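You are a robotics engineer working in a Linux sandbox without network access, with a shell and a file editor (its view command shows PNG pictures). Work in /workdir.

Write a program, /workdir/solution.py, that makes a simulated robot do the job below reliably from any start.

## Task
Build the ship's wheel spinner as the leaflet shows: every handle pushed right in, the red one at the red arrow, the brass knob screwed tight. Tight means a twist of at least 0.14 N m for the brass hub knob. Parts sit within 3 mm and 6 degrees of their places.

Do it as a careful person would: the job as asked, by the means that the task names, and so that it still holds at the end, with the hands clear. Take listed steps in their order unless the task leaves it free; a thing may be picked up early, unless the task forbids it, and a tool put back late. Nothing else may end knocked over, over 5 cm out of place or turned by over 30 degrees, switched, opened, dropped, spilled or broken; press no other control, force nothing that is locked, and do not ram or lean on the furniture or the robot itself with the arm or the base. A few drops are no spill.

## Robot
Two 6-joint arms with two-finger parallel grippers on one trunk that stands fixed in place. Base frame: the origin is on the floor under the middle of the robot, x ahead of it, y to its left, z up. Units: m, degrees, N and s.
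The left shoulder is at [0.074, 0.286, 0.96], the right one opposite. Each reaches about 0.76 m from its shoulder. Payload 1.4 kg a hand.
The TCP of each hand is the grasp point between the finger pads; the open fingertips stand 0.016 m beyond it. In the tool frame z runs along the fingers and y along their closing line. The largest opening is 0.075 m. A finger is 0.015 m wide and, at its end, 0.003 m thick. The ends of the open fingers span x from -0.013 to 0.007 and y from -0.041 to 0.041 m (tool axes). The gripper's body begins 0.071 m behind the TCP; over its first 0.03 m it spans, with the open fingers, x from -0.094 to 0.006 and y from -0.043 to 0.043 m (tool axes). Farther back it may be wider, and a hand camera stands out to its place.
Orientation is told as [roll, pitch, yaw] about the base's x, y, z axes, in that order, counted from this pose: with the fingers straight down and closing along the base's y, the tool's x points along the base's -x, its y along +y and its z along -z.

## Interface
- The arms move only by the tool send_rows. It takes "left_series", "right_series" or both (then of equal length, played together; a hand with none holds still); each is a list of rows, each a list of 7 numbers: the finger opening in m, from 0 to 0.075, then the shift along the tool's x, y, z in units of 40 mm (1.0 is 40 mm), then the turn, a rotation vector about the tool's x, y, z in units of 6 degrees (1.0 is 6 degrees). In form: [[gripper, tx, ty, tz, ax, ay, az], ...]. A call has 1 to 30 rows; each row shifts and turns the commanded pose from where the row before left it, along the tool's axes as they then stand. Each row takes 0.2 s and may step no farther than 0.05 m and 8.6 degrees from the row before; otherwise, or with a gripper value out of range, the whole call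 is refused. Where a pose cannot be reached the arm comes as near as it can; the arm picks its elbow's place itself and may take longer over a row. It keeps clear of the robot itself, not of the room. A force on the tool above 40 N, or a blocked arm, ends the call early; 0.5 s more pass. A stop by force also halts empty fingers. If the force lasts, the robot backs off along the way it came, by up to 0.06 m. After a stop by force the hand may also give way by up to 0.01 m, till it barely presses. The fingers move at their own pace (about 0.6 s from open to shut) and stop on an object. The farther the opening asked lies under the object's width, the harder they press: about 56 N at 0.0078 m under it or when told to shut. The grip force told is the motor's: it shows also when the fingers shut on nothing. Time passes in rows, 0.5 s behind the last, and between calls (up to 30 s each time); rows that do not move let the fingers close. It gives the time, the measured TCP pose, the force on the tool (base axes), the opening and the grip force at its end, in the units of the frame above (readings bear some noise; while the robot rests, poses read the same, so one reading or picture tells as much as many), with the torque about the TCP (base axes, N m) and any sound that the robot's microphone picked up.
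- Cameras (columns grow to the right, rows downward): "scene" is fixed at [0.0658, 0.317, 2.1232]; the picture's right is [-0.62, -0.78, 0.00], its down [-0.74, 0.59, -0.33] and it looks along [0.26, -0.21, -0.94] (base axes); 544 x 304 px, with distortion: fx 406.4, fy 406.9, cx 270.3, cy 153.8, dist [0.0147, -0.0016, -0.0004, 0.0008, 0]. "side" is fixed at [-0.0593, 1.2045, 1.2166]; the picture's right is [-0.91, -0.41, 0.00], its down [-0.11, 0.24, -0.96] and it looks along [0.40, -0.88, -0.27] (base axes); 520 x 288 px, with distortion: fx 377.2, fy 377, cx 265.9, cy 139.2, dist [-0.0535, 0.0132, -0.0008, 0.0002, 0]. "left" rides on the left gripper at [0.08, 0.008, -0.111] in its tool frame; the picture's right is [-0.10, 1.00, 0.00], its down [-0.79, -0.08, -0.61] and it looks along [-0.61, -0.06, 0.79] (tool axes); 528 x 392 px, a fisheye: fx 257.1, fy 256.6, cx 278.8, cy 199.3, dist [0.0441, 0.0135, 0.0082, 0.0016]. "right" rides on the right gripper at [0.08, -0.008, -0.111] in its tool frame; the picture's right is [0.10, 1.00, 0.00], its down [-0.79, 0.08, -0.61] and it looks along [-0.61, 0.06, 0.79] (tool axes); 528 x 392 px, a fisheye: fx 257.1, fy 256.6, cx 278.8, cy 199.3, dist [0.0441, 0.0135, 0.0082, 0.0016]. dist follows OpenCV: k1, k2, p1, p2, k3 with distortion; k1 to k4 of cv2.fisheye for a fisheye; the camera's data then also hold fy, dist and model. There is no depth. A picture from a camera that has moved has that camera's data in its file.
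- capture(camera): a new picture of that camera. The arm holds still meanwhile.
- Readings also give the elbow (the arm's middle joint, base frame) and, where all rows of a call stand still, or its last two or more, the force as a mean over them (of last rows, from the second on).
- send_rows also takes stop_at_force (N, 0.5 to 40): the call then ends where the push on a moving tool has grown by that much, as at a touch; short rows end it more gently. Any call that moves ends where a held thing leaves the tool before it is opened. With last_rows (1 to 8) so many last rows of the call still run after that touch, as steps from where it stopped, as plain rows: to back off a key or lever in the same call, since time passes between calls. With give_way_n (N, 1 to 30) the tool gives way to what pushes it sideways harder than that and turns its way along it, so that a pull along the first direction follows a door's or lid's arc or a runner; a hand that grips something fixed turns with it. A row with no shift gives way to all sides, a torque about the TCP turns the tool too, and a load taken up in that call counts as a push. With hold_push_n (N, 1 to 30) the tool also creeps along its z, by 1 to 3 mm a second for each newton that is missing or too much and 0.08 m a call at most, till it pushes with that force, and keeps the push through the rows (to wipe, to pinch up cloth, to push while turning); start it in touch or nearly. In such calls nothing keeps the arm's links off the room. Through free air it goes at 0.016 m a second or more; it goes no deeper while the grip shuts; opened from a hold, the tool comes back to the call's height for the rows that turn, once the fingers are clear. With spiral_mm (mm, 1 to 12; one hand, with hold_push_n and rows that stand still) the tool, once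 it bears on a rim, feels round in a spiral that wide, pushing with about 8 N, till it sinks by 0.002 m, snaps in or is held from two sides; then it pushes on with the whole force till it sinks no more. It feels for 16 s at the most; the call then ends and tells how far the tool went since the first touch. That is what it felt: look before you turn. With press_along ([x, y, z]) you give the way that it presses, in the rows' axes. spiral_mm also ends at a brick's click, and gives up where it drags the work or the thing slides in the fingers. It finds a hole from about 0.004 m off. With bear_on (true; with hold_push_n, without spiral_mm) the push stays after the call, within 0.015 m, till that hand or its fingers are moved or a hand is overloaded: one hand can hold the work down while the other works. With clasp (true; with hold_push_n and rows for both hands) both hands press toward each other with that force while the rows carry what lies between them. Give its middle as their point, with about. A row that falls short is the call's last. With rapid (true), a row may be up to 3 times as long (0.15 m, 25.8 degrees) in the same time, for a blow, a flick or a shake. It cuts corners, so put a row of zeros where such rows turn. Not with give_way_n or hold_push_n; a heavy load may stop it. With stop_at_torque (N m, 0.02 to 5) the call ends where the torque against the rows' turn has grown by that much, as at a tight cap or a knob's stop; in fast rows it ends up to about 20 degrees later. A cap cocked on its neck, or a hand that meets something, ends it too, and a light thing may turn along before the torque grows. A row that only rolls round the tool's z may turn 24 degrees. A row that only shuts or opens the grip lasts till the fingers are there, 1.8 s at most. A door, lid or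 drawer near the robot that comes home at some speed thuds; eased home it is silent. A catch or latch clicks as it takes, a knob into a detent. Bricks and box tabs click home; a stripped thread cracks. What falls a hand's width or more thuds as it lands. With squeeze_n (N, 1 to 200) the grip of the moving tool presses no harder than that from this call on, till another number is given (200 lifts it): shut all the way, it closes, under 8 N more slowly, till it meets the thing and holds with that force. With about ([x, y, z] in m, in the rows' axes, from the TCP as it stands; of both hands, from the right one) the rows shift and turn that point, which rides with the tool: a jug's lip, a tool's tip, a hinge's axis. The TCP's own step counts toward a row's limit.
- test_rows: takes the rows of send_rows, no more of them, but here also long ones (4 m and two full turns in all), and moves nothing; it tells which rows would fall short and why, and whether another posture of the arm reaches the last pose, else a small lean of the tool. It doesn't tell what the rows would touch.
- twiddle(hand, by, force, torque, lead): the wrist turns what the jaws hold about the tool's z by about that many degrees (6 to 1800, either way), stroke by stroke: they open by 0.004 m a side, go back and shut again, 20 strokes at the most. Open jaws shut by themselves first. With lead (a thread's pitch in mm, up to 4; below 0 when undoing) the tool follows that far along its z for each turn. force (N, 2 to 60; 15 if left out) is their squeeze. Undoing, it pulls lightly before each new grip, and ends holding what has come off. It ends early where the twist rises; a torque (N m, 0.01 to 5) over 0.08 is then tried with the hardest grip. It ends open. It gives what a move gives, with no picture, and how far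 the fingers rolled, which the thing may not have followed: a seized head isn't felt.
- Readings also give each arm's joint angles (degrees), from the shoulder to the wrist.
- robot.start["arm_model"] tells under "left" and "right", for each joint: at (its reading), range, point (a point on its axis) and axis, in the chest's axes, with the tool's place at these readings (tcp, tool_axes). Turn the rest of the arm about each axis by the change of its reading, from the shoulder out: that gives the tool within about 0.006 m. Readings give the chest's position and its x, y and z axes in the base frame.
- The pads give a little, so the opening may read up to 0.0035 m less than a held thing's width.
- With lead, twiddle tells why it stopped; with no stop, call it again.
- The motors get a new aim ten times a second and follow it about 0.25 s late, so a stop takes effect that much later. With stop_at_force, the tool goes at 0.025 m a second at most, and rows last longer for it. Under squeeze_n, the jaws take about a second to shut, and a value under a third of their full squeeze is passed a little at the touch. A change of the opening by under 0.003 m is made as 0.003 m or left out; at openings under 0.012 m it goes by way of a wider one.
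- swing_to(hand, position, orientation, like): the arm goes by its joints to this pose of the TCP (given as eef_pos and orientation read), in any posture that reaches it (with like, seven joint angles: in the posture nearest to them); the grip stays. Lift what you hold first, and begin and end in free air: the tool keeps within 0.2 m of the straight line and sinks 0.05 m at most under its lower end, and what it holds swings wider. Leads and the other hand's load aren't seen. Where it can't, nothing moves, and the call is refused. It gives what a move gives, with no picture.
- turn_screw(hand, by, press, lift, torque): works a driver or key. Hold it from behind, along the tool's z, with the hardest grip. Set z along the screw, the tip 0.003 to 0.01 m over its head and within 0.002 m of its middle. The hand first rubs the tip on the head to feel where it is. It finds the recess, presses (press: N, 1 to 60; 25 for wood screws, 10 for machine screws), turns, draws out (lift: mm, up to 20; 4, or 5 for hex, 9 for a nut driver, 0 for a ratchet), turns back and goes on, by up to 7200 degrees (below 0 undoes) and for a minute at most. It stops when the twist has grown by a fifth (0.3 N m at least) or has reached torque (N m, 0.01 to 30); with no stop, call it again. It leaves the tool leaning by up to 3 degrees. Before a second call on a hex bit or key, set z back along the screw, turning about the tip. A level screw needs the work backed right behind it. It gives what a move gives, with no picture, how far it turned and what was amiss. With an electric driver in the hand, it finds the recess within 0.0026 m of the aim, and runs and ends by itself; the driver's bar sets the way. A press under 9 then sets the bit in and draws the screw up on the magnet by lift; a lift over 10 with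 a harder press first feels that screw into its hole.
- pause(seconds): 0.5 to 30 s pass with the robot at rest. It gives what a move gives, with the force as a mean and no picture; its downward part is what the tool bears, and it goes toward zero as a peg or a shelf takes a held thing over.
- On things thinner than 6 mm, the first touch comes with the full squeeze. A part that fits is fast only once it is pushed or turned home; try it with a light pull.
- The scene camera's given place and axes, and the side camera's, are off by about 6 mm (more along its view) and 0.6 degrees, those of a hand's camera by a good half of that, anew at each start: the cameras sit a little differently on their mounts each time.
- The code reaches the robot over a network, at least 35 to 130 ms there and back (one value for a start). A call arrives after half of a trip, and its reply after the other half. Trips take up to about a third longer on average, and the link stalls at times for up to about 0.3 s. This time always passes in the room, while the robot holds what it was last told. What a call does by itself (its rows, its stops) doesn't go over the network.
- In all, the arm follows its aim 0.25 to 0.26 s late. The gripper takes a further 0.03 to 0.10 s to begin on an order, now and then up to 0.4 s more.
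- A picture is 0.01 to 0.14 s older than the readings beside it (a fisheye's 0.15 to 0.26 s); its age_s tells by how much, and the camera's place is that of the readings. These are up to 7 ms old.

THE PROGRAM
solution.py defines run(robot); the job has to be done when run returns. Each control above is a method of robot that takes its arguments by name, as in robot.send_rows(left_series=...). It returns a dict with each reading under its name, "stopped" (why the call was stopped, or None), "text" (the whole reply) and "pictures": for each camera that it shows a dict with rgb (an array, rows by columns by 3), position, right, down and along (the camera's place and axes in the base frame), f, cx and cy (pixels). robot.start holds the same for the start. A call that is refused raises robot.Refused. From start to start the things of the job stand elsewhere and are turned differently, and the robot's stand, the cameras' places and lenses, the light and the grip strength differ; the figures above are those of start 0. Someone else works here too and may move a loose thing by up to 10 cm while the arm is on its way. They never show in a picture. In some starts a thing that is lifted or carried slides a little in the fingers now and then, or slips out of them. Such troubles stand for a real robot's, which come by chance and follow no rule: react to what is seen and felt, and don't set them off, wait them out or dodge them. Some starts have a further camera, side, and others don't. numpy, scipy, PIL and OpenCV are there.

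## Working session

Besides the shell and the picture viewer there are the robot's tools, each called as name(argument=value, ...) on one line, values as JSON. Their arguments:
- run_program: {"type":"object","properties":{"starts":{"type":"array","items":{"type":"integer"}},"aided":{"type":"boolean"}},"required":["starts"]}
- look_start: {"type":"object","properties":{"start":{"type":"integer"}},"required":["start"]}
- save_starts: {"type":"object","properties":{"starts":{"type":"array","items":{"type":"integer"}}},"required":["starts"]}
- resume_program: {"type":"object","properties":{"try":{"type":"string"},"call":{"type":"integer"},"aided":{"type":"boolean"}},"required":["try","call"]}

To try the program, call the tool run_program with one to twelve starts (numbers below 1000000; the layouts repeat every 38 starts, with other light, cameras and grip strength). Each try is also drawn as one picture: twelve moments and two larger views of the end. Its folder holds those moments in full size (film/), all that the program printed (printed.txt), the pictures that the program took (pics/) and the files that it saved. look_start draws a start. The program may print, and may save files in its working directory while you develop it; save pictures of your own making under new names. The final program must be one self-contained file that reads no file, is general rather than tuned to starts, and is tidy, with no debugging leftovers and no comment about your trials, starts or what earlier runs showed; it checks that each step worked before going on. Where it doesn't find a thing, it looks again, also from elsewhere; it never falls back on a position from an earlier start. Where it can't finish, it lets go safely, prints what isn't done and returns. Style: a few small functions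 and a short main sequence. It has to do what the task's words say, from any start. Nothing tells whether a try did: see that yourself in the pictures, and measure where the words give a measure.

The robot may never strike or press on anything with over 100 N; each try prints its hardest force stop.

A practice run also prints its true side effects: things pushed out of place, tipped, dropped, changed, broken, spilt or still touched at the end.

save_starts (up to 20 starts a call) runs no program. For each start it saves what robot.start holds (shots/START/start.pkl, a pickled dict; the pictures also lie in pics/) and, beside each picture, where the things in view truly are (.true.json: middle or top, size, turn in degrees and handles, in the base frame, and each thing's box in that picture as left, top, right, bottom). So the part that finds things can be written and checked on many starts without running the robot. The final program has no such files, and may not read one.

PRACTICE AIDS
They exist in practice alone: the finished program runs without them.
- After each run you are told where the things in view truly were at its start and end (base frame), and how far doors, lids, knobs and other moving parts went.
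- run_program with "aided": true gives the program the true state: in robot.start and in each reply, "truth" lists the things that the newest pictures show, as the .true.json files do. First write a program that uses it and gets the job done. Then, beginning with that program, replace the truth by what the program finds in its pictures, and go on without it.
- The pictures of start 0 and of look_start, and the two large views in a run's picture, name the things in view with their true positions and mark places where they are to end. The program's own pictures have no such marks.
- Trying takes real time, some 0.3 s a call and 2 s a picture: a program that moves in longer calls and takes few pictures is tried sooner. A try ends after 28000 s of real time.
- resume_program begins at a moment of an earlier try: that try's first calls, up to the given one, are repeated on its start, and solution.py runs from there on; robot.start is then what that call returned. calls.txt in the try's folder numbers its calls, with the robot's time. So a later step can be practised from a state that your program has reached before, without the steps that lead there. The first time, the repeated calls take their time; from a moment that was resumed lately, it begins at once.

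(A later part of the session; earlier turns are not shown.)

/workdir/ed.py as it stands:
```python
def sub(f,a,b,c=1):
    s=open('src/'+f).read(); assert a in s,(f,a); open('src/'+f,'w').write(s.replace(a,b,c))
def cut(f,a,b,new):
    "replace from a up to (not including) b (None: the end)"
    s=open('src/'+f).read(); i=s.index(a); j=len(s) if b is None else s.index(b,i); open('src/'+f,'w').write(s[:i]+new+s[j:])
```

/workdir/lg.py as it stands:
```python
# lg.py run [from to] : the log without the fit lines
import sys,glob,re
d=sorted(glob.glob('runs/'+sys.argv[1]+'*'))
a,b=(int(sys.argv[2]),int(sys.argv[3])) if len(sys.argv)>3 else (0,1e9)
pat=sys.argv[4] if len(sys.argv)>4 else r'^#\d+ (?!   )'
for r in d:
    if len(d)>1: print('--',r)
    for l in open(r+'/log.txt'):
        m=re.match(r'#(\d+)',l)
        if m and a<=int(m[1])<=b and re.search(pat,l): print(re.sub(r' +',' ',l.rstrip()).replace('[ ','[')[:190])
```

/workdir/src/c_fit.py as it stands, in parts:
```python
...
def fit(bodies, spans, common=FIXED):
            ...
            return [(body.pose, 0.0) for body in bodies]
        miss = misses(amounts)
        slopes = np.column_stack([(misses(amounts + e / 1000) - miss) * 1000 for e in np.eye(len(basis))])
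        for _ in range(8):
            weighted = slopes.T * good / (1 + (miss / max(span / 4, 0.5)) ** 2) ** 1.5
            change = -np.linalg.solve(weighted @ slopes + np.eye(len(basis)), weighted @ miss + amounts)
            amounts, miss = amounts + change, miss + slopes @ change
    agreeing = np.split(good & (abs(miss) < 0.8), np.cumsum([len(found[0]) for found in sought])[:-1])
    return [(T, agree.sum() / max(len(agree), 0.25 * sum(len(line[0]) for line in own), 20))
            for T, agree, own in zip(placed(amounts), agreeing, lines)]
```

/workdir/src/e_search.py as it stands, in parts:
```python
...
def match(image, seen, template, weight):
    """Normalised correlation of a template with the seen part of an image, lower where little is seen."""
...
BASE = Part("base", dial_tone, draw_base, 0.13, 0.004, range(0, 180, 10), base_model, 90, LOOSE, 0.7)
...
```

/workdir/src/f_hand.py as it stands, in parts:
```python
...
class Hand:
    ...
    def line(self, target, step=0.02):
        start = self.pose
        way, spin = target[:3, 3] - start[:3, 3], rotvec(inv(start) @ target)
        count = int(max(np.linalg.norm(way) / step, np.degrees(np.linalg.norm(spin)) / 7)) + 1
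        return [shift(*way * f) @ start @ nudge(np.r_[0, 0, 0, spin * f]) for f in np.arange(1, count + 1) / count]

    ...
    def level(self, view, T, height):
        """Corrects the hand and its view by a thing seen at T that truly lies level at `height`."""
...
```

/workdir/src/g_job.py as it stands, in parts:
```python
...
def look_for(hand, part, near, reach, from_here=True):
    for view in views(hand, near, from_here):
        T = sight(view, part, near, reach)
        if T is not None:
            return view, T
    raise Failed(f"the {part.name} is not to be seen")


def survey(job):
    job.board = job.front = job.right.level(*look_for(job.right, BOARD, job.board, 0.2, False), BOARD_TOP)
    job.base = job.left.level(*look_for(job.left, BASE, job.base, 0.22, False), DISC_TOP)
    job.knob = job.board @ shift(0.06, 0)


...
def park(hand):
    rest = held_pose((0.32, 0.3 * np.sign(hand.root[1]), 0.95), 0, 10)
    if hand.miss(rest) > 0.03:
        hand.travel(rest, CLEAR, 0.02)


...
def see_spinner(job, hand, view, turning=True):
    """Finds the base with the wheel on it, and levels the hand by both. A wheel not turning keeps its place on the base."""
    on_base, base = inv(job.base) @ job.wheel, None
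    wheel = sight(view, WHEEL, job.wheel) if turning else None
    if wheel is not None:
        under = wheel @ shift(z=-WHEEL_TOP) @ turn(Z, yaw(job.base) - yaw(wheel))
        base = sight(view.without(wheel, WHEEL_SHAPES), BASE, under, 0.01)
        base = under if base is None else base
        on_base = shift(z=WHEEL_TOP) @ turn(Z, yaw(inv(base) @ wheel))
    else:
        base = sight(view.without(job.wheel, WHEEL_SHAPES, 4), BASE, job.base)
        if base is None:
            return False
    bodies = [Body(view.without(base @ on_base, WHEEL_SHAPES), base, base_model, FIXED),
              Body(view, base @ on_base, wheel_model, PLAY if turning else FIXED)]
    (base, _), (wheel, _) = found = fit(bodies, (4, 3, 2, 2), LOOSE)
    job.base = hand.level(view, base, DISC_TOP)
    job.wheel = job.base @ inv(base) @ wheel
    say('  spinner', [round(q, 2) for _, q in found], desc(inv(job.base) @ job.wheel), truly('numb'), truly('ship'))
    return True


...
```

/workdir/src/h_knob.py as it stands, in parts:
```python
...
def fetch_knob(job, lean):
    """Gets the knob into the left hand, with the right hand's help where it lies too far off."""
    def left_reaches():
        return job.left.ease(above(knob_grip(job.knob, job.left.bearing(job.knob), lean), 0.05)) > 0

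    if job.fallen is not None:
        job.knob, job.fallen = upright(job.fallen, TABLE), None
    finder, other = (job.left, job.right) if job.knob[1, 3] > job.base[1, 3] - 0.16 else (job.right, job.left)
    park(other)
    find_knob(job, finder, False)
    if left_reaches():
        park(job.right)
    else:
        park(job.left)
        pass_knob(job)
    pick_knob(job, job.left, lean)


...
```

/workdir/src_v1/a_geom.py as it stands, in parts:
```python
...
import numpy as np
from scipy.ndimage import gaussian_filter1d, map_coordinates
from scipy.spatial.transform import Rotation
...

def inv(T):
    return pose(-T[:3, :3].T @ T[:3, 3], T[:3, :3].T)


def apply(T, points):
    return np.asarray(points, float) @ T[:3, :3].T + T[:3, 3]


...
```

run_program(starts=[0,1,2,4,6,10,22,8], aided=true)

```text
start 0: the program ran to its end; ended at 364 s after 227 calls; force stops 0; side effects: none; picture: runs/024_start0/film.png
truly, at the start (base frame, m): numbered spinner base middle [0.515, 0.097, 0.797], turned -84.0 degrees; ship wheel middle [0.475, 0.397, 0.78], turned -86.0 degrees; wheel handle middle [0.432, -0.152, 0.788], turned 172.0 degrees; wheel handle middle [0.432, -0.277, 0.788], turned 172.0 degrees; wheel handle middle [0.49, -0.152, 0.788], turned 172.0 degrees; red wheel handle middle [0.49, -0.277, 0.788], turned 172.0 degrees; wheel handle middle [0.548, -0.152, 0.788], turned 172.0 degrees; wheel handle middle [0.548, -0.277, 0.788], turned 172.0 degrees; brass hub knob middle [0.625, -0.181, 0.781], turned -116.0 degrees; handle board middle [0.512, -0.215, 0.773], turned -90.0 degrees
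truly, at the end (base frame, m): numbered spinner base middle [0.515, 0.097, 0.797], turned -84.0 degrees; ship wheel middle [0.515, 0.097, 0.811], turned -129.0 degrees; wheel handle middle [0.432, -0.152, 0.788], turned 174.0 degrees; wheel handle middle [0.432, -0.277, 0.788], turned 174.0 degrees; wheel handle middle [0.49, -0.152, 0.788], turned 174.0 degrees; red wheel handle middle [0.49, -0.277, 0.788], turned 174.0 degrees; wheel handle middle [0.548, -0.152, 0.788], turned 174.0 degrees; wheel handle middle [0.548, -0.277, 0.788], turned 174.0 degrees; brass hub knob middle [0.506, 0.049, 0.788], turned 118.0 degrees; handle board middle [0.512, -0.215, 0.773], turned -90.0 degrees; wheel board middle [0.499, 0.446, 0.771], turned -89.0 degrees; side plate middle [0.48, -0.64, 0.77], turned -90.0 degrees; striped menu card middle [0.727, -0.354, 0.799], turned -121.0 degrees
Not done: the wheel is not to be seen on its base
calls 227 cpu 109 robot time 363.7

start 1: the program ran to its end; ended at 326 s after 194 calls; force stops 0; side effects: none; picture: runs/024_start1/film.png
truly, at the start (base frame, m): numbered spinner base middle [0.43, 0.209, 0.797], turned -91.0 degrees; ship wheel middle [0.389, 0.553, 0.78], turned 153.0 degrees; wheel handle middle [0.382, -0.052, 0.788], turned 172.0 degrees; wheel handle middle [0.382, -0.177, 0.788], turned 172.0 degrees; wheel handle middle [0.44, -0.052, 0.788], turned 172.0 degrees; red wheel handle middle [0.44, -0.177, 0.788], turned 172.0 degrees; wheel handle middle [0.498, -0.052, 0.788], turned 172.0 degrees; wheel handle middle [0.498, -0.177, 0.788], turned 172.0 degrees; brass hub knob middle [0.576, -0.082, 0.781], turned -64.0 degrees; side plate middle [0.43, -0.54, 0.77],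 turned -90.0 degrees; handle board middle [0.462, -0.115, 0.773], turned -90.0 degrees
truly, at the end (base frame, m): numbered spinner base middle [0.43, 0.211, 0.797], turned -92.0 degrees; ship wheel middle [0.431, 0.211, 0.811], turned 81.0 degrees; wheel handle middle [0.383, -0.052, 0.788], turned -180.0 degrees; wheel handle middle [0.383, -0.177, 0.788], turned -180.0 degrees; wheel handle middle [0.441, -0.052, 0.788], turned -180.0 degrees; red wheel handle middle [0.441, -0.177, 0.788], turned -180.0 degrees; wheel handle middle [0.499, -0.052, 0.788], turned -180.0 degrees; wheel handle middle [0.499, -0.177, 0.788], turned -180.0 degrees; brass hub knob middle [0.43, 0.211, 0.842], turned 102.0 degrees; handle board middle [0.462, -0.115, 0.773], turned -90.0 degrees; side plate middle [0.43, -0.54, 0.77], turned -90.0 degrees; wheel board middle [0.445, 0.538, 0.771], turned -88.0 degrees; striped menu card middle [0.677, -0.254, 0.799], turned -121.0 degrees; wrapped lifebuoy biscuit middle [0.694, -0.387, 0.831], turned -119.0 degrees; wrapped lifebuoy biscuit middle [0.695, -0.386, 0.813], turned -122.0 degrees; wrapped sailboat biscuit middle [0.695, -0.387, 0.795], turned -123.0 degrees
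Not done: the knob is not to be seen
calls 194 cpu 97 robot time 326.2

start 2: the program ran to its end; ended at 447 s after 255 calls; force stops 0; side effects: none; picture: runs/024_start2/film.png
truly, at the start (base frame, m): numbered spinner base middle [0.474, 0.085, 0.797], turned -113.0 degrees; ship wheel middle [0.468, 0.477, 0.78], turned -25.0 degrees; wheel handle middle [0.433, -0.186, 0.788], turned 171.0 degrees; wheel handle middle [0.431, -0.311, 0.788], turned 171.0 degrees; wheel handle middle [0.491, -0.187, 0.788], turned 171.0 degrees; red wheel handle middle [0.489, -0.312, 0.788], turned 171.0 degrees; wheel handle middle [0.549, -0.188, 0.788], turned 171.0 degrees; wheel handle middle [0.547, -0.313, 0.788], turned 171.0 degrees; brass hub knob middle [0.6, -0.222, 0.781], turned -91.0 degrees; side plate middle [0.48, -0.64, 0.77], turned -90.0 degrees; handle board middle [0.512, -0.251, 0.773], turned -91.0 degrees
truly, at the end (base frame, m): numbered spinner base middle [0.467, 0.082, 0.797], turned -113.0 degrees; ship wheel middle [0.467, 0.082, 0.811], turned -93.0 degrees; wheel handle middle [0.433, -0.186, 0.788], turned 172.0 degrees; wheel handle middle [0.431, -0.311, 0.788], turned 172.0 degrees; wheel handle middle [0.491, -0.187, 0.788], turned 172.0 degrees; red wheel handle middle [0.489, -0.312, 0.788], turned 172.0 degrees; wheel handle middle [0.549, -0.188, 0.788], turned 172.0 degrees; wheel handle middle [0.547, -0.313, 0.788], turned 172.0 degrees; brass hub knob middle [0.389, -0.054, 0.772], turned -71.0 degrees; handle board middle [0.512, -0.251, 0.773], turned -91.0 degrees; wheel board middle [0.495, 0.427, 0.771], turned -91.0 degrees; side plate middle [0.48, -0.64, 0.77], turned -90.0 degrees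; striped menu card middle [0.727, -0.354, 0.799], turned -121.0 degrees
Not done: the knob is not to be seen
calls 255 cpu 152 robot time 446.7

start 4: the program ran to its end; ended at 343 s after 233 calls; force stops 0; side effects: none; picture: runs/024_start4/film.png
truly, at the start (base frame, m): numbered spinner base middle [0.44, 0.158, 0.797], turned 17.0 degrees; ship wheel middle [0.422, 0.471, 0.78], turned 130.0 degrees; wheel handle middle [0.382, -0.102, 0.788], turned 172.0 degrees; wheel handle middle [0.382, -0.227, 0.788], turned 172.0 degrees; wheel handle middle [0.44, -0.102, 0.788], turned 172.0 degrees; red wheel handle middle [0.44, -0.227, 0.788], turned 172.0 degrees; wheel handle middle [0.498, -0.102, 0.788], turned 172.0 degrees; wheel handle middle [0.498, -0.227, 0.788], turned 172.0 degrees; brass hub knob middle [0.575, -0.12, 0.781], turned -45.0 degrees; handle board middle [0.462, -0.165, 0.773], turned -90.0 degrees
truly, at the end (base frame, m): numbered spinner base middle [0.44, 0.158, 0.797], turned 17.0 degrees; ship wheel middle [0.44, 0.158, 0.811], turned 81.0 degrees; wheel handle middle [0.382, -0.102, 0.788], turned 179.0 degrees; wheel handle middle [0.382, -0.227, 0.788], turned 179.0 degrees; wheel handle middle [0.44, -0.102, 0.788], turned 179.0 degrees; red wheel handle middle [0.44, -0.227, 0.788], turned 179.0 degrees; wheel handle middle [0.498, -0.102, 0.788], turned 179.0 degrees; wheel handle middle [0.498, -0.227, 0.788], turned 179.0 degrees; brass hub knob middle [0.374, 0.01, 0.772], turned -17.0 degrees; handle board middle [0.462, -0.165, 0.773], turned -90.0 degrees; wheel board middle [0.458, 0.453, 0.771], turned -90.0 degrees; side plate middle [0.43, -0.59, 0.77], turned -90.0 degrees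; striped menu card middle [0.677, -0.304, 0.799], turned -121.0 degrees; wrapped lifebuoy biscuit middle [0.694, -0.437, 0.831], turned -119.0 degrees; wrapped lifebuoy biscuit middle [0.695, -0.436, 0.813], turned -122.0 degrees; wrapped sailboat biscuit middle [0.695, -0.437, 0.795], turned -123.0 degrees
Not done: the base is not to be seen under the knob
calls 233 cpu 67 robot time 343.0

start 6: the program ran to its end; ended at 530 s after 368 calls; force stops 1, the hardest at 40 N; side effects: none; picture: runs/024_start6/film.png
truly, at the start (base frame, m): numbered spinner base middle [0.546, 0.034, 0.797], turned -179.0 degrees; ship wheel middle [0.49, 0.29, 0.78], turned -3.0 degrees; wheel handle middle [0.417, -0.186, 0.788], turned 177.0 degrees; wheel handle middle [0.427, -0.311, 0.788], turned 177.0 degrees; wheel handle middle [0.474, -0.182, 0.788], turned 177.0 degrees; red wheel handle middle [0.485, -0.306, 0.788], turned 177.0 degrees; wheel handle middle [0.532, -0.177, 0.788], turned 177.0 degrees; wheel handle middle [0.543, -0.301, 0.788], turned 177.0 degrees; brass hub knob middle [0.587, -0.191, 0.781], turned 95.0 degrees; side plate middle [0.48, -0.69, 0.77], turned -90.0 degrees; handle board middle [0.502, -0.243, 0.773], turned -85.0 degrees
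truly, at the end (base frame, m): numbered spinner base middle [0.545, 0.033, 0.797], turned -179.0 degrees; ship wheel middle [0.545, 0.034, 0.811], turned -6.0 degrees; wheel handle middle [0.417, -0.186, 0.788], turned 177.0 degrees; wheel handle middle [0.427, -0.311, 0.788], turned 177.0 degrees; wheel handle middle [0.474, -0.182, 0.788], turned 177.0 degrees; red wheel handle middle [0.485, -0.306, 0.788], turned 177.0 degrees; wheel handle middle [0.532, -0.177, 0.788], turned 177.0 degrees; wheel handle middle [0.543, -0.301, 0.788], turned 177.0 degrees; brass hub knob middle [0.394, -0.087, 0.772], turned 120.0 degrees; handle board middle [0.502, -0.243, 0.773], turned -85.0 degrees; wheel board middle [0.501, 0.382, 0.771], turned -89.0 degrees; striped menu card middle [0.727, -0.404, 0.799], turned -121.0 degrees
Not done: the base is not to be seen under the knob
calls 368 cpu 103 robot time 530.1

start 10: the program ran to its end; ended at 360 s after 239 calls; force stops 0; side effects: none; picture: runs/024_start10/film.png
truly, at the start (base frame, m): numbered spinner base middle [0.538, 0.197, 0.797], turned -92.0 degrees; ship wheel middle [0.494, 0.567, 0.78], turned 3.0 degrees; wheel handle middle [0.422, -0.048, 0.788], turned 170.0 degrees; wheel handle middle [0.417, -0.173, 0.788], turned 170.0 degrees; wheel handle middle [0.479, -0.05, 0.788], turned 170.0 degrees; red wheel handle middle [0.475, -0.175, 0.788], turned 170.0 degrees; wheel handle middle [0.537, -0.052, 0.788], turned 170.0 degrees; wheel handle middle [0.533, -0.177, 0.788], turned 170.0 degrees; brass hub knob middle [0.588, -0.087, 0.781], turned -92.0 degrees; side plate middle [0.48, -0.54, 0.77], turned -90.0 degrees; handle board middle [0.499, -0.114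, 0.773], turned -92.0 degrees
truly, at the end (base frame, m): numbered spinner base middle [0.539, 0.197, 0.797], turned -92.0 degrees; ship wheel middle [0.538, 0.198, 0.811], turned -50.0 degrees; wheel handle middle [0.422, -0.048, 0.788], turned 177.0 degrees; wheel handle middle [0.417, -0.173, 0.788], turned 177.0 degrees; wheel handle middle [0.48, -0.05, 0.788], turned 177.0 degrees; red wheel handle middle [0.475, -0.175, 0.788], turned 177.0 degrees; wheel handle middle [0.538, -0.052, 0.788], turned 177.0 degrees; wheel handle middle [0.533, -0.177, 0.788], turned 177.0 degrees; brass hub knob middle [0.366, 0.085, 0.772], turned -67.0 degrees; handle board middle [0.499, -0.114, 0.773], turned -92.0 degrees; wheel board middle [0.499, 0.512, 0.771], turned -93.0 degrees; side plate middle [0.48, -0.54, 0.77], turned -90.0 degrees; striped menu card middle [0.727, -0.254, 0.799], turned -121.0 degrees
Not done: the base is not to be seen under the knob
calls 239 cpu 65 robot time 360.2

start 22: the program ran to its end; ended at 361 s after 238 calls; force stops 0; side effects: none; picture: runs/024_start22/film.png
truly, at the start (base frame, m): numbered spinner base middle [0.405, 0.017, 0.797], turned 172.0 degrees; ship wheel middle [0.392, 0.268, 0.78], turned 180.0 degrees; wheel handle middle [0.329, -0.224, 0.788], turned 173.0 degrees; wheel handle middle [0.331, -0.349, 0.788], turned 173.0 degrees; wheel handle middle [0.387, -0.223, 0.788], turned 173.0 degrees; red wheel handle middle [0.389, -0.348, 0.788], turned 173.0 degrees; wheel handle middle [0.445, -0.221, 0.788], turned 173.0 degrees; wheel handle middle [0.447, -0.346, 0.788], turned 173.0 degrees; brass hub knob middle [0.497, -0.254, 0.781], turned -89.0 degrees; handle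 board middle [0.41, -0.285, 0.773], turned -89.0 degrees; spinner leaflet middle [0.67, 0.03, 0.893], turned -90.0 degrees; striped menu card middle [0.627, -0.404, 0.799], turned -121.0 degrees; wheel board middle [0.401, 0.364, 0.771], turned -92.0 degrees
truly, at the end (base frame, m): numbered spinner base middle [0.406, 0.018, 0.797], turned 172.0 degrees; ship wheel middle [0.406, 0.018, 0.811], turned 141.0 degrees; wheel handle middle [0.329, -0.224, 0.788], turned 179.0 degrees; wheel handle middle [0.331, -0.349, 0.788], turned 179.0 degrees; wheel handle middle [0.387, -0.223, 0.788], turned 179.0 degrees; red wheel handle middle [0.389, -0.348, 0.788], turned 179.0 degrees; wheel handle middle [0.445, -0.221, 0.788], turned 179.0 degrees; wheel handle middle [0.447, -0.346, 0.788], turned 179.0 degrees; brass hub knob middle [0.29, -0.083, 0.772], turned -44.0 degrees; handle board middle [0.41, -0.285, 0.773], turned -89.0 degrees; wheel board middle [0.404, 0.364, 0.771], turned -92.0 degrees; striped menu card middle [0.627, -0.404, 0.799], turned -121.0 degrees; striped menu card middle [0.644, 0.406, 0.802], turned -55.0 degrees; wrapped lifebuoy biscuit middle [0.644, -0.537, 0.831], turned -119.0 degrees; wrapped whale biscuit middle [0.669, 0.501, 0.831], turned -53.0 degrees; wrapped whale biscuit middle [0.704, -0.435, 0.831], turned -119.0 degrees
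solution.py:409: RuntimeWarning: divide by zero encountered in divide
  return both / np.sqrt((np.abs(spread_i) + 0.004) * (np.abs(spread_t) + 1e-3)) * np.sqrt(count / weight.sum())
solution.py:409: RuntimeWarning: invalid value encountered in multiply
  return both / np.sqrt((np.abs(spread_i) + 0.004) * (np.abs(spread_t) + 1e-3)) * np.sqrt(count / weight.sum())
Not done: the base is not to be seen under the knob
calls 238 cpu 64 robot time 360.7

start 8: the program ran to its end; ended at 1768 s after 993 calls; force stops 0; side effects: none; picture: runs/024_start8/film.png
truly, at the start (base frame, m): numbered spinner base middle [0.415, 0.215, 0.797], turned 93.0 degrees; ship wheel middle [0.453, 0.556, 0.78], turned 61.0 degrees; wheel handle middle [0.357, -0.031, 0.788], turned 173.0 degrees; wheel handle middle [0.359, -0.156, 0.788], turned 173.0 degrees; wheel handle middle [0.415, -0.03, 0.788], turned 173.0 degrees; red wheel handle middle [0.417, -0.155, 0.788], turned 173.0 degrees; wheel handle middle [0.473, -0.029, 0.788], turned 173.0 degrees; wheel handle middle [0.475, -0.154, 0.788], turned 173.0 degrees; brass hub knob middle [0.525, -0.061, 0.781], turned -89.0 degrees; handle board middle [0.438, -0.093, 0.773], turned -89.0 degrees; spinner leaflet middle [0.72, 0.23, 0.893], turned -90.0 degrees; striped menu card middle [0.677, -0.204, 0.799], turned -121.0 degrees; wheel board middle [0.453, 0.556, 0.771], turned -89.0 degrees; side plate middle [0.43, -0.49, 0.77], turned -90.0 degrees
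truly, at the end (base frame, m): numbered spinner base middle [0.371, 0.306, 0.797], turned 43.0 degrees; ship wheel middle [0.371, 0.306, 0.811], turned -44.0 degrees; wheel handle middle [0.357, -0.031, 0.788], turned 173.0 degrees; wheel handle middle [0.359, -0.156, 0.788], turned 173.0 degrees; wheel handle middle [0.415, -0.03, 0.788], turned 173.0 degrees; red wheel handle middle [0.417, -0.155, 0.788], turned 173.0 degrees; wheel handle middle [0.473, -0.029, 0.788], turned 173.0 degrees; wheel handle middle [0.475, -0.154, 0.788], turned 173.0 degrees; brass hub knob middle [0.371, 0.306, 0.836], turned -45.0 degrees; side plate middle [0.43, -0.49, 0.77], turned -90.0 degrees; handle board middle [0.438, -0.093, 0.773], turned -89.0 degrees; wheel board middle [0.453, 0.556, 0.771], turned -89.0 degrees; wrapped lifebuoy biscuit middle [0.694, -0.337, 0.831], turned -119.0 degrees; striped menu card middle [0.677, -0.204, 0.799], turned -121.0 degrees; wrapped lifebuoy biscuit middle [0.695, -0.336, 0.813], turned -122.0 degrees; spinner leaflet middle [0.72, 0.23, 0.893], turned -90.0 degrees
Not done: the red arrow is not to be seen
calls 993 cpu 505 robot time 1767.6
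```

```bash
cd /workdir; python3 lg.py 024_start10 50 110 . | cut -c1-140 | tail -22; python3 lg.py 024 0 9999 FAILED | cut -c1-80 | uniq -f1 -c
```

```text
#85 take 0.031 0.0011
#87 held [3.2 0.2 21.1] tilt [-0. -10.2] yaw 142.4
#92 wheel 0.83 [542.9 196.8 823.2] tilt [1.8 -2.1] yaw -52.9
#92 base 1.0 [544.6 197.4 777.2] tilt [1.6 -1.9] yaw -27.1
#92 spinner [np.float64(1.0), np.float64(0.82)] [-0.1 0.2 46.1] tilt [0.3 0.1] yaw -25.9 <numb 538 197 797 y-92 t0> <ship 538 198 811 y-50 t
#92 over stud 0.75 [-1.3 -16. 82. ] tilt [-1.5 2.9] yaw 75.4 <bras 539 183 869 y10 t3>
#95 wheel 0.83 [540.1 198.7 822.3] tilt [0.5 -0.2] yaw -52.9
#95 base 0.92 [540.2 198.4 776.2] tilt [0.6 0.1] yaw -27.1
#95 spinner [np.float64(0.93), np.float64(0.83)] [-0. 0.2 46. ] tilt [0.3 0.1] yaw -25.9 <numb 538 197 797 y-92 t0> <ship 538 198 811 y-50 t
#95 over stud 0.84 [0.2 -3.5 82.7] tilt [-0.6 0.5] yaw 75.5 <bras 539 195 869 y10 t1>
#98 wheel 0.8 [539.8 198.8 822. ] tilt [0.4 -0. ] yaw -52.8
#98 base 0.86 [539.8 198.4 775.8] tilt [0.6 0.1] yaw -27.0
#98 spinner [np.float64(0.86), np.float64(0.79)] [-0.1 0.2 46.1] tilt [0.2 0.1] yaw -26.0 <numb 538 197 797 y-92 t0> <ship 538 198 811 y-50 
#98 over stud 0.65 [0.2 0.9 63.7] tilt [-0.5 0. ] yaw 75.7 <bras 539 199 851 y10 t1>
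#101 wheel 0.81 [539.2 198.6 821.2] tilt [0.3 0.1] yaw -52.9
#101 base 0.84 [539.1 198.2 775.1] tilt [0.5 0.1] yaw -27.0
#101 spinner [np.float64(0.83), np.float64(0.82)] [-0. 0.2 46.1] tilt [0.2 0.1] yaw -26.0 <numb 538 197 797 y-92 t0> <ship 538 198 811 y-50 
#101 over stud 0.62 [1.6 0.7 60.6] tilt [-0.5 -0.4] yaw 75.7 <bras 540 199 848 y10 t1>
#107 wheel 0.82 [539.2 197.1 822.8] tilt [0.1 -0.1] yaw -53.0
#107 base 0.84 [539.3 196.5 776.6] tilt [0.2 0.1] yaw -27.1
#107 spinner [np.float64(0.86), np.float64(0.82)] [-0. 0.2 46.1] tilt [0.2 0.1] yaw -26.0 <numb 538 197 797 y-92 t0> <ship 538 198 811 y-50 
#107 over stud 0.67 [0.4 2.6 62.6] tilt [0.2 0.3] yaw 75.9 <bras 539 201 849 y10 t0>
      1 -- runs/024_start0
      5 #158 FAILED fit_knob the wheel is not to be seen on its base
      1 -- runs/024_start1
      1 #130 FAILED fit_knob the knob is not on its stud
      4 #154 FAILED fit_knob the knob is not to be seen
      1 -- runs/024_start10
      5 #123 FAILED fit_knob the base is not to be seen under the knob
      1 -- runs/024_start2
      1 #128 FAILED fit_knob the base is not to be seen under the knob
      2 #172 FAILED fit_knob the hand does not get over the thing
      2 #241 FAILED fit_knob the knob is not to be seen
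      1 -- runs/024_start22
      5 #128 FAILED fit_knob the base is not to be seen under the knob
      1 -- runs/024_start4
      5 #125 FAILED fit_knob the base is not to be seen under the knob
      1 -- runs/024_start6
      3 #24 FAILED mount_wheel the base is not to be seen under the wheel
      5 #253 FAILED fit_knob the base is not to be seen under the knob
      1 -- runs/024_start8
      5 #940 FAILED find_arrow the red arrow is not to be seen
```

```bash
cd /workdir; python3 lg.py 024_start10 108 124 . | cut -c1-140;python3 lg.py 024_start1/ 0 0 .; python3 - <<'E'
import re
for d,a,b in (('024_start1',118,131),('024_start0',140,158),('024_start6',14,25)):
    print('--',d)
    for l in open(f'/workdir/runs/{d}/log.txt'):
        m=re.match(r'#(\d+)',l)
        if m and a<=int(m[1])<=b: print(re.sub(r' +|np.float64',' ',l.rstrip())[:130])
E
```

```text
#113 wheel 0.81 [539. 196.1 821.9] tilt [0.2 -0. ] yaw -53.1
#113 base 0.86 [539. 195.7 775.5] tilt [0.3 0.2] yaw -27.1
#113 spinner [np.float64(0.84), np.float64(0.82)] [0. 0.1 46.6] tilt [0.2 -0.2] yaw -26.6 <numb 538 197 797 y-92 t0> <ship 538 198 811 y-50 
#113 over stud 0.65 [-1.1 2.1 61.6] tilt [0.2 0.6] yaw 76.4 <bras 538 201 848 y10 t0>
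#117 wheel 0.64 [538.4 199. 818.1] tilt [-2.1 -2.8] yaw -54.0
#117 base 0.52 [534.6 195.5 779. ] tilt [-10.2 -3.6] yaw -31.2
#117 spinner [np.float64(0.27), np.float64(0.27)] [0.4 0.3 58. ] tilt [-0.3 0.6] yaw -34.7 <numb 538 197 797 y-92 t0> <ship 538 198 811 y-50
#117 over stud 0.69 [3.6 -4.5 72.5] tilt [1.6 3. ] yaw 77.1 <bras 540 199 851 y10 t1>
#123 wheel 0.08 [529.5 191.5 835. ] tilt [-11.9 6.6] yaw -78.1
#123 base 0.57 [533.4 201. 781.4] tilt [2.3 3.8] yaw -27.2
#123 FAILED fit_knob the base is not to be seen under the knob
-- runs/024_start1/calls.txt
-- 024_start1
#120 twist 100 None [-0.05 0.17 0.04]
#124 wheel 0.25 [436. 221.7 812.4] tilt [-9.3 -4.3] yaw -96.3
#124 base 0.57 [431.3 211.2 778.3] tilt [1.4 1.8] yaw -22.3
#127 wheel 0.48 [428.9 201.4 802. ] tilt [ 24.7 -14.3] yaw -93.0
#127 base 0.51 [425.1 209.8 779. ] tilt [1.1 0.4] yaw -22.9
#130 wheel 0.56 [434.8 201.3 793.4] tilt [ 22.7 -11.6] yaw -93.2
#130 base 0.35 [436. 217.5 767.8] tilt [ 77.7 -11.7] yaw -27.0
#130 spinner [ (0.08),  (0.09)] [ 12.4 -40.1 56. ] tilt [49.9 15.4] yaw -68.8 <numb 430 211 797 y-92 t0> <ship 431 211 811 y81 t0>
#130 knob height 0.07 0.0566 <bras 430 211 842 y102 t0>
#130 FAILED fit_knob the knob is not on its stud
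#131 == fit_knob
#131 lean, swing 10 50
-- 024_start0
#141 wheel 0.72 [511.3 90.3 825. ] tilt [-0.5 -1.6] yaw -65.1
#141 base 0.59 [508.1 87.6 787.8] tilt [-2. -5.9] yaw -16.0
#141 spinner [ (0.51),  (0.2)] [ 0.4 -0. 42.6] tilt [0. 0.3] yaw -58.7 <numb 515 97 797 y-84 t0> <ship 515 97 811 y-129 t0>
#141 over stud 0.53 [ 6.5 -1. 54.9] tilt [1.4 2.5] yaw 72.8 <bras 517 97 848 y-21 t1>
#142 twist 100 None [0.22 0.09 0.17]
#146 wheel 0.13 [512.5 98.5 820.1] tilt [-0.8 1. ] yaw -78.4
#146 base 0.48 [514.2 93.9 772.4] tilt [1.7 2.3] yaw -12.1
#149 wheel 0.15 [511.8 89. 803.1] tilt [6.5 0.4] yaw -78.2
#149 base 0.43 [503.1 100.3 776.7] tilt [-2.4 -3.6] yaw -11.7
#152 wheel 0.17 [509.5 93.5 817.8] tilt [1. 0.] yaw -77.0
#152 base 0.69 [509.7 106.4 763.9] tilt [2.7 4. ] yaw -11.7
#155 wheel 0.11 [510.3 92.5 819.1] tilt [-0.5 0.1] yaw -71.4
#155 base 0.59 [498.5 89.9 769.4] tilt [13.2 -2. ] yaw -11.0
#158 wheel 0.12 [508.8 89.2 810.1] tilt [ 4.8 -0.5] yaw -79.0
#158 base 0.6 [503.8 99.3 776.5] tilt [-7.2 -6.2] yaw -11.2
#158 FAILED fit_knob the wheel is not to be seen on its base
-- 024_start6
#16 wheel 0.73 [497.2 291.6 791.6] tilt [0.1 0.1] yaw -5.3
#19 take 0.0216 0.0011
#24 wheel 0.66 [541.7 33.8 881.8] tilt [0.4 0.2] yaw -47.1
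#24 base 0.67 [556.8 29.7 780.5] tilt [-0.5 -2.4] yaw -25.0
#24 FAILED mount_wheel the base is not to be seen under the wheelTraceback (most recent call last):
  File "/workdir/lg.py", line 8, in <module>
    for l in open(r+'/log.txt'):
             ~~~~^^^^^^^^^^^^^^
NotADirectoryError: [Errno 20] Not a directory: 'runs/024_start1/calls.txt/log.txt'
```

```bash
cd /workdir; python3 - <<'E'
from ed import *
cut('a_geom.py','def inv(T)','def apply','')
sub('a_geom.py','from scipy.ndimage','from numpy.linalg import inv\nfrom scipy.ndimage')
sub('e_search.py','np.sqrt(count / weight.sum())','np.sqrt(count / max(weight.sum(), 1))')
sub('g_job.py','[round(q, 2) for _, q in found]','np.round([q for _, q in found], 2)')
E
python3 lg.py 024_start6 0 140 '.' | grep -e base -e FAILED | head -12 | cut -c1-140;  python3 mm.py 2 1.6 - 024_start6:24,6
```

```text
#6 base 1.0 [541.2 35.1 771.3] tilt [1.7 1.3] yaw 64.8
#24 base 0.67 [556.8 29.7 780.5] tilt [-0.5 -2.4] yaw -25.0
#24 FAILED mount_wheel the base is not to be seen under the wheel
#52 base 0.66 [556.9 29.7 780.3] tilt [-0.7 -2.1] yaw -25.0
#52 FAILED mount_wheel the base is not to be seen under the wheel
#83 base 0.66 [556.3 28.9 780.4] tilt [-0.4 -2.2] yaw -25.1
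#83 FAILED mount_wheel the base is not to be seen under the wheel
#114 base 1.0 [547.3 34.6 777.1] tilt [0. -1.1] yaw -24.7
#117 base 1.0 [545.8 35.1 777. ] tilt [-0.2 -0.1] yaw -24.7
#121 base 0.99 [545.5 35. 774.9] tilt [0.6 0.4] yaw -24.7
#126 base 1.0 [545.1 32.4 776.5] tilt [0.2 0. ] yaw -24.8
#129 base 0.99 [544.9 31.9 776.5] tilt [-0.1 -0.1] yaw -24.9
```

View /workdir/v/a.png

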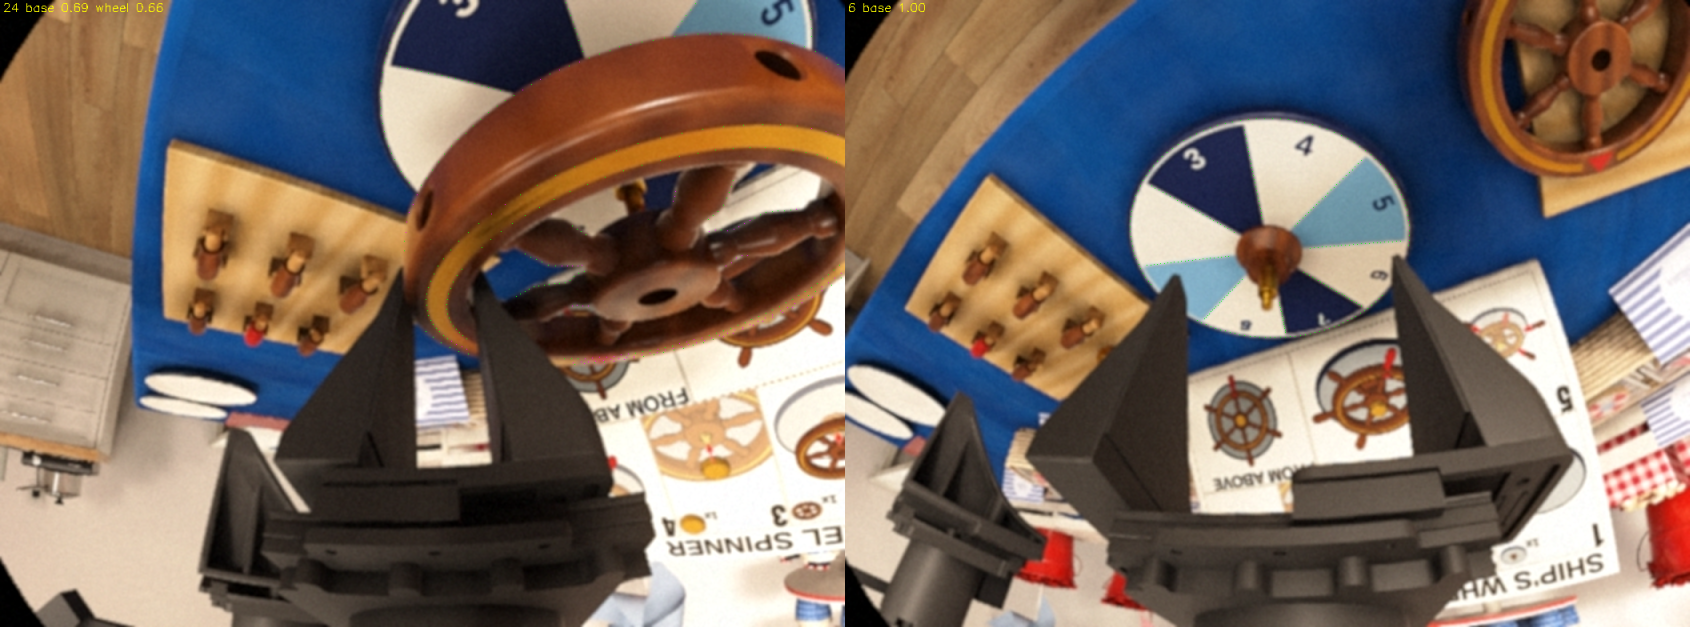

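```bash
cd /workdir; python3 - <<'E'
from ed import *
sub('c_fit.py','0.25 * sum(len(line[0]) for line in own)','0.15 * sum(len(line[0]) for line in own)')
sub('g_job.py','''    job.base = job.left.level(*look_for(job.left, BASE''','''    park(job.right)
    job.base = job.left.level(*look_for(job.left, BASE''')
E
./build.sh; python3 k4.py 2>&1 | tail -3
```

```text
1404 solution.py
runs/023_start1 over stud 9 mean [ 0.65  0.52  0.    0.7   0.04 -0.01 46.02  0.52] sd [0.43 0.36 0.   0.05 0.01 0.01 0.02 0.01] minq 0.62
runs/023_start4 knob height 8 mean [ 0.    0.   -0.14  0.67  0.03 -0.11 46.1   0.54] sd [0.01 0.01 0.11 0.07 0.04 0.03 0.03 0.01] minq 0.57
runs/023_start4 over stud 8 mean [ 0.3   0.62  0.    0.71 -0.02 -0.08 46.05  0.55] sd [0.44 0.21 0.   0.04 0.01 0.01 0.01 0.02] minq 0.67
```

run_program(starts=[0,2,4,6,10], aided=true)

```text
start 0: the program ran to its end; ended at 1081 s after 665 calls; force stops 0; side effects: none; picture: runs/025_start0/film.png
truly, at the start (base frame, m): numbered spinner base middle [0.515, 0.097, 0.797], turned -84.0 degrees; ship wheel middle [0.475, 0.397, 0.78], turned -86.0 degrees; wheel handle middle [0.432, -0.152, 0.788], turned 172.0 degrees; wheel handle middle [0.432, -0.277, 0.788], turned 172.0 degrees; wheel handle middle [0.49, -0.152, 0.788], turned 172.0 degrees; red wheel handle middle [0.49, -0.277, 0.788], turned 172.0 degrees; wheel handle middle [0.548, -0.152, 0.788], turned 172.0 degrees; wheel handle middle [0.548, -0.277, 0.788], turned 172.0 degrees; brass hub knob middle [0.625, -0.181, 0.781], turned -116.0 degrees; handle board middle [0.512, -0.215, 0.773], turned -90.0 degrees
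truly, at the end (base frame, m): numbered spinner base middle [0.518, 0.097, 0.797], turned -84.0 degrees; ship wheel middle [0.518, 0.097, 0.811], turned 95.0 degrees; wheel handle middle [0.433, -0.153, 0.788], turned -180.0 degrees; wheel handle middle [0.433, -0.277, 0.788], turned 180.0 degrees; wheel handle middle [0.426, 0.139, 0.81], turned -102.0 degrees; red wheel handle middle [0.508, 0.198, 0.81], turned -162.0 degrees; wheel handle middle [0.547, -0.152, 0.788], turned 0.0 degrees; wheel handle middle [0.549, -0.277, 0.788], turned -180.0 degrees; brass hub knob middle [0.518, 0.097, 0.836], turned -29.0 degrees; handle board middle [0.512, -0.216, 0.773], turned -90.0 degrees; wheel board middle [0.499, 0.446, 0.771], turned -89.0 degrees; side plate middle [0.48, -0.64, 0.77], turned -90.0 degrees; striped menu card middle [0.727, -0.354, 0.799], turned -121.0 degrees
Not done: the right hand does not reach its aim
calls 665 cpu 196 robot time 1080.9

start 2: the program ran to its end; ended at 1235 s after 716 calls; force stops 0; side effects: none; picture: runs/025_start2/film.png
truly, at the start (base frame, m): numbered spinner base middle [0.474, 0.085, 0.797], turned -113.0 degrees; ship wheel middle [0.468, 0.477, 0.78], turned -25.0 degrees; wheel handle middle [0.433, -0.186, 0.788], turned 171.0 degrees; wheel handle middle [0.431, -0.311, 0.788], turned 171.0 degrees; wheel handle middle [0.491, -0.187, 0.788], turned 171.0 degrees; red wheel handle middle [0.489, -0.312, 0.788], turned 171.0 degrees; wheel handle middle [0.549, -0.188, 0.788], turned 171.0 degrees; wheel handle middle [0.547, -0.313, 0.788], turned 171.0 degrees; brass hub knob middle [0.6, -0.222, 0.781], turned -91.0 degrees; side plate middle [0.48, -0.64, 0.77],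 turned -90.0 degrees; handle board middle [0.512, -0.251, 0.773], turned -91.0 degrees
truly, at the end (base frame, m): numbered spinner base middle [0.489, 0.094, 0.797], turned -122.0 degrees; ship wheel middle [0.489, 0.095, 0.811], turned 95.0 degrees; wheel handle middle [0.433, -0.187, 0.788], turned -1.0 degrees; wheel handle middle [0.431, -0.311, 0.788], turned -1.0 degrees; wheel handle middle [0.396, 0.138, 0.81], turned -103.0 degrees; red wheel handle middle [0.479, 0.196, 0.81], turned -163.0 degrees; wheel handle middle [0.549, -0.188, 0.788], turned -1.0 degrees; wheel handle middle [0.547, -0.313, 0.788], turned -1.0 degrees; brass hub knob middle [0.489, 0.094, 0.836], turned -8.0 degrees; handle board middle [0.513, -0.251, 0.773], turned -91.0 degrees; wheel board middle [0.495, 0.427, 0.771], turned -91.0 degrees; side plate middle [0.48, -0.64, 0.77], turned -90.0 degrees; striped menu card middle [0.727, -0.354, 0.799], turned -121.0 degrees
Not done: the hand does not get over the thing
calls 716 cpu 268 robot time 1235.0

start 4: the program ran to its end; ended at 1681 s after 1004 calls; force stops 0; side effects: none; picture: runs/025_start4/film.png
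truly, at the start (base frame, m): numbered spinner base middle [0.44, 0.158, 0.797], turned 17.0 degrees; ship wheel middle [0.422, 0.471, 0.78], turned 130.0 degrees; wheel handle middle [0.382, -0.102, 0.788], turned 172.0 degrees; wheel handle middle [0.382, -0.227, 0.788], turned 172.0 degrees; wheel handle middle [0.44, -0.102, 0.788], turned 172.0 degrees; red wheel handle middle [0.44, -0.227, 0.788], turned 172.0 degrees; wheel handle middle [0.498, -0.102, 0.788], turned 172.0 degrees; wheel handle middle [0.498, -0.227, 0.788], turned 172.0 degrees; brass hub knob middle [0.575, -0.12, 0.781], turned -45.0 degrees; handle board middle [0.462, -0.165, 0.773], turned -90.0 degrees
truly, at the end (base frame, m): numbered spinner base middle [0.441, 0.183, 0.797], turned -4.0 degrees; ship wheel middle [0.44, 0.184, 0.811], turned 112.0 degrees; wheel handle middle [0.383, -0.102, 0.788], turned -180.0 degrees; wheel handle middle [0.383, -0.227, 0.788], turned -180.0 degrees; wheel handle middle [0.369, 0.088, 0.779], turned 69.0 degrees; red wheel handle middle [0.402, 0.279, 0.81], turned -146.0 degrees; wheel handle middle [0.34, 0.198, 0.81], turned 68.0 degrees; wheel handle middle [0.499, -0.227, 0.788], turned -180.0 degrees; brass hub knob middle [0.441, 0.183, 0.836], turned 20.0 degrees; handle board middle [0.462, -0.165, 0.773], turned -90.0 degrees; wheel board middle [0.458, 0.453, 0.771], turned -90.0 degrees; side plate middle [0.43, -0.59, 0.77], turned -90.0 degrees; striped menu card middle [0.677, -0.304, 0.799], turned -121.0 degrees; wrapped lifebuoy biscuit middle [0.694, -0.437, 0.831], turned -119.0 degrees; wrapped lifebuoy biscuit middle [0.695, -0.436, 0.813], turned -122.0 degrees; wrapped sailboat biscuit middle [0.695, -0.437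, 0.795], turned -123.0 degrees
Not done: the hand does not get over the thing
calls 1004 cpu 442 robot time 1681.2

start 6: the program ran to its end; ended at 1707 s after 1170 calls; force stops 0; side effects: none; picture: runs/025_start6/film.png
truly, at the start (base frame, m): numbered spinner base middle [0.546, 0.034, 0.797], turned -179.0 degrees; ship wheel middle [0.49, 0.29, 0.78], turned -3.0 degrees; wheel handle middle [0.417, -0.186, 0.788], turned 177.0 degrees; wheel handle middle [0.427, -0.311, 0.788], turned 177.0 degrees; wheel handle middle [0.474, -0.182, 0.788], turned 177.0 degrees; red wheel handle middle [0.485, -0.306, 0.788], turned 177.0 degrees; wheel handle middle [0.532, -0.177, 0.788], turned 177.0 degrees; wheel handle middle [0.543, -0.301, 0.788], turned 177.0 degrees; brass hub knob middle [0.587, -0.191, 0.781], turned 95.0 degrees; side plate middle [0.48, -0.69, 0.77], turned -90.0 degrees; handle board middle [0.502, -0.243, 0.773], turned -85.0 degrees
truly, at the end (base frame, m): numbered spinner base middle [0.552, 0.057, 0.797], turned 171.0 degrees; ship wheel middle [0.552, 0.057, 0.811], turned 39.0 degrees; wheel handle middle [0.422, -0.19, 0.788], turned -174.0 degrees; wheel handle middle [0.436, -0.314, 0.788], turned -174.0 degrees; wheel handle middle [0.536, 0.157, 0.81], turned -2.0 degrees; red wheel handle middle [0.631, 0.12, 0.81], turned -64.0 degrees; wheel handle middle [0.457, 0.094, 0.81], turned 57.0 degrees; wheel handle middle [0.547, -0.296, 0.79], turned 168.0 degrees; brass hub knob middle [0.552, 0.057, 0.836], turned 166.0 degrees; wheel board middle [0.5, 0.382, 0.771], turned -89.0 degrees; handle board middle [0.508, -0.244, 0.773], turned -83.0 degrees
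Not done: the right hand does not reach its aim
calls 1170 cpu 319 robot time 1706.8

start 10: the program ran to its end; ended at 1276 s after 744 calls; force stops 0; side effects: none; picture: runs/025_start10/film.png
truly, at the start (base frame, m): numbered spinner base middle [0.538, 0.197, 0.797], turned -92.0 degrees; ship wheel middle [0.494, 0.567, 0.78], turned 3.0 degrees; wheel handle middle [0.422, -0.048, 0.788], turned 170.0 degrees; wheel handle middle [0.417, -0.173, 0.788], turned 170.0 degrees; wheel handle middle [0.479, -0.05, 0.788], turned 170.0 degrees; red wheel handle middle [0.475, -0.175, 0.788], turned 170.0 degrees; wheel handle middle [0.537, -0.052, 0.788], turned 170.0 degrees; wheel handle middle [0.533, -0.177, 0.788], turned 170.0 degrees; brass hub knob middle [0.588, -0.087, 0.781], turned -92.0 degrees; side plate middle [0.48, -0.54, 0.77], turned -90.0 degrees; handle board middle [0.499, -0.114, 0.773], turned -92.0 degrees
truly, at the end (base frame, m): numbered spinner base middle [0.539, 0.21, 0.797], turned -101.0 degrees; ship wheel middle [0.539, 0.21, 0.811], turned 167.0 degrees; wheel handle middle [0.422, -0.048, 0.788], turned 178.0 degrees; wheel handle middle [0.418, -0.173, 0.788], turned 178.0 degrees; wheel handle middle [0.48, -0.05, 0.788], turned 178.0 degrees; red wheel handle middle [0.44, 0.234, 0.81], turned 61.0 degrees; wheel handle middle [0.538, -0.052, 0.788], turned 178.0 degrees; wheel handle middle [0.534, -0.177, 0.788], turned 178.0 degrees; brass hub knob middle [0.539, 0.21, 0.836], turned 1.0 degrees; handle board middle [0.5, -0.114, 0.773], turned -92.0 degrees; wheel board middle [0.499, 0.512, 0.771], turned -93.0 degrees; side plate middle [0.48, -0.54, 0.77], turned -90.0 degrees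; striped menu card middle [0.727, -0.254, 0.799], turned -121.0 degrees
Not done: the hand does not get over the thing
calls 744 cpu 270 robot time 1276.3
```

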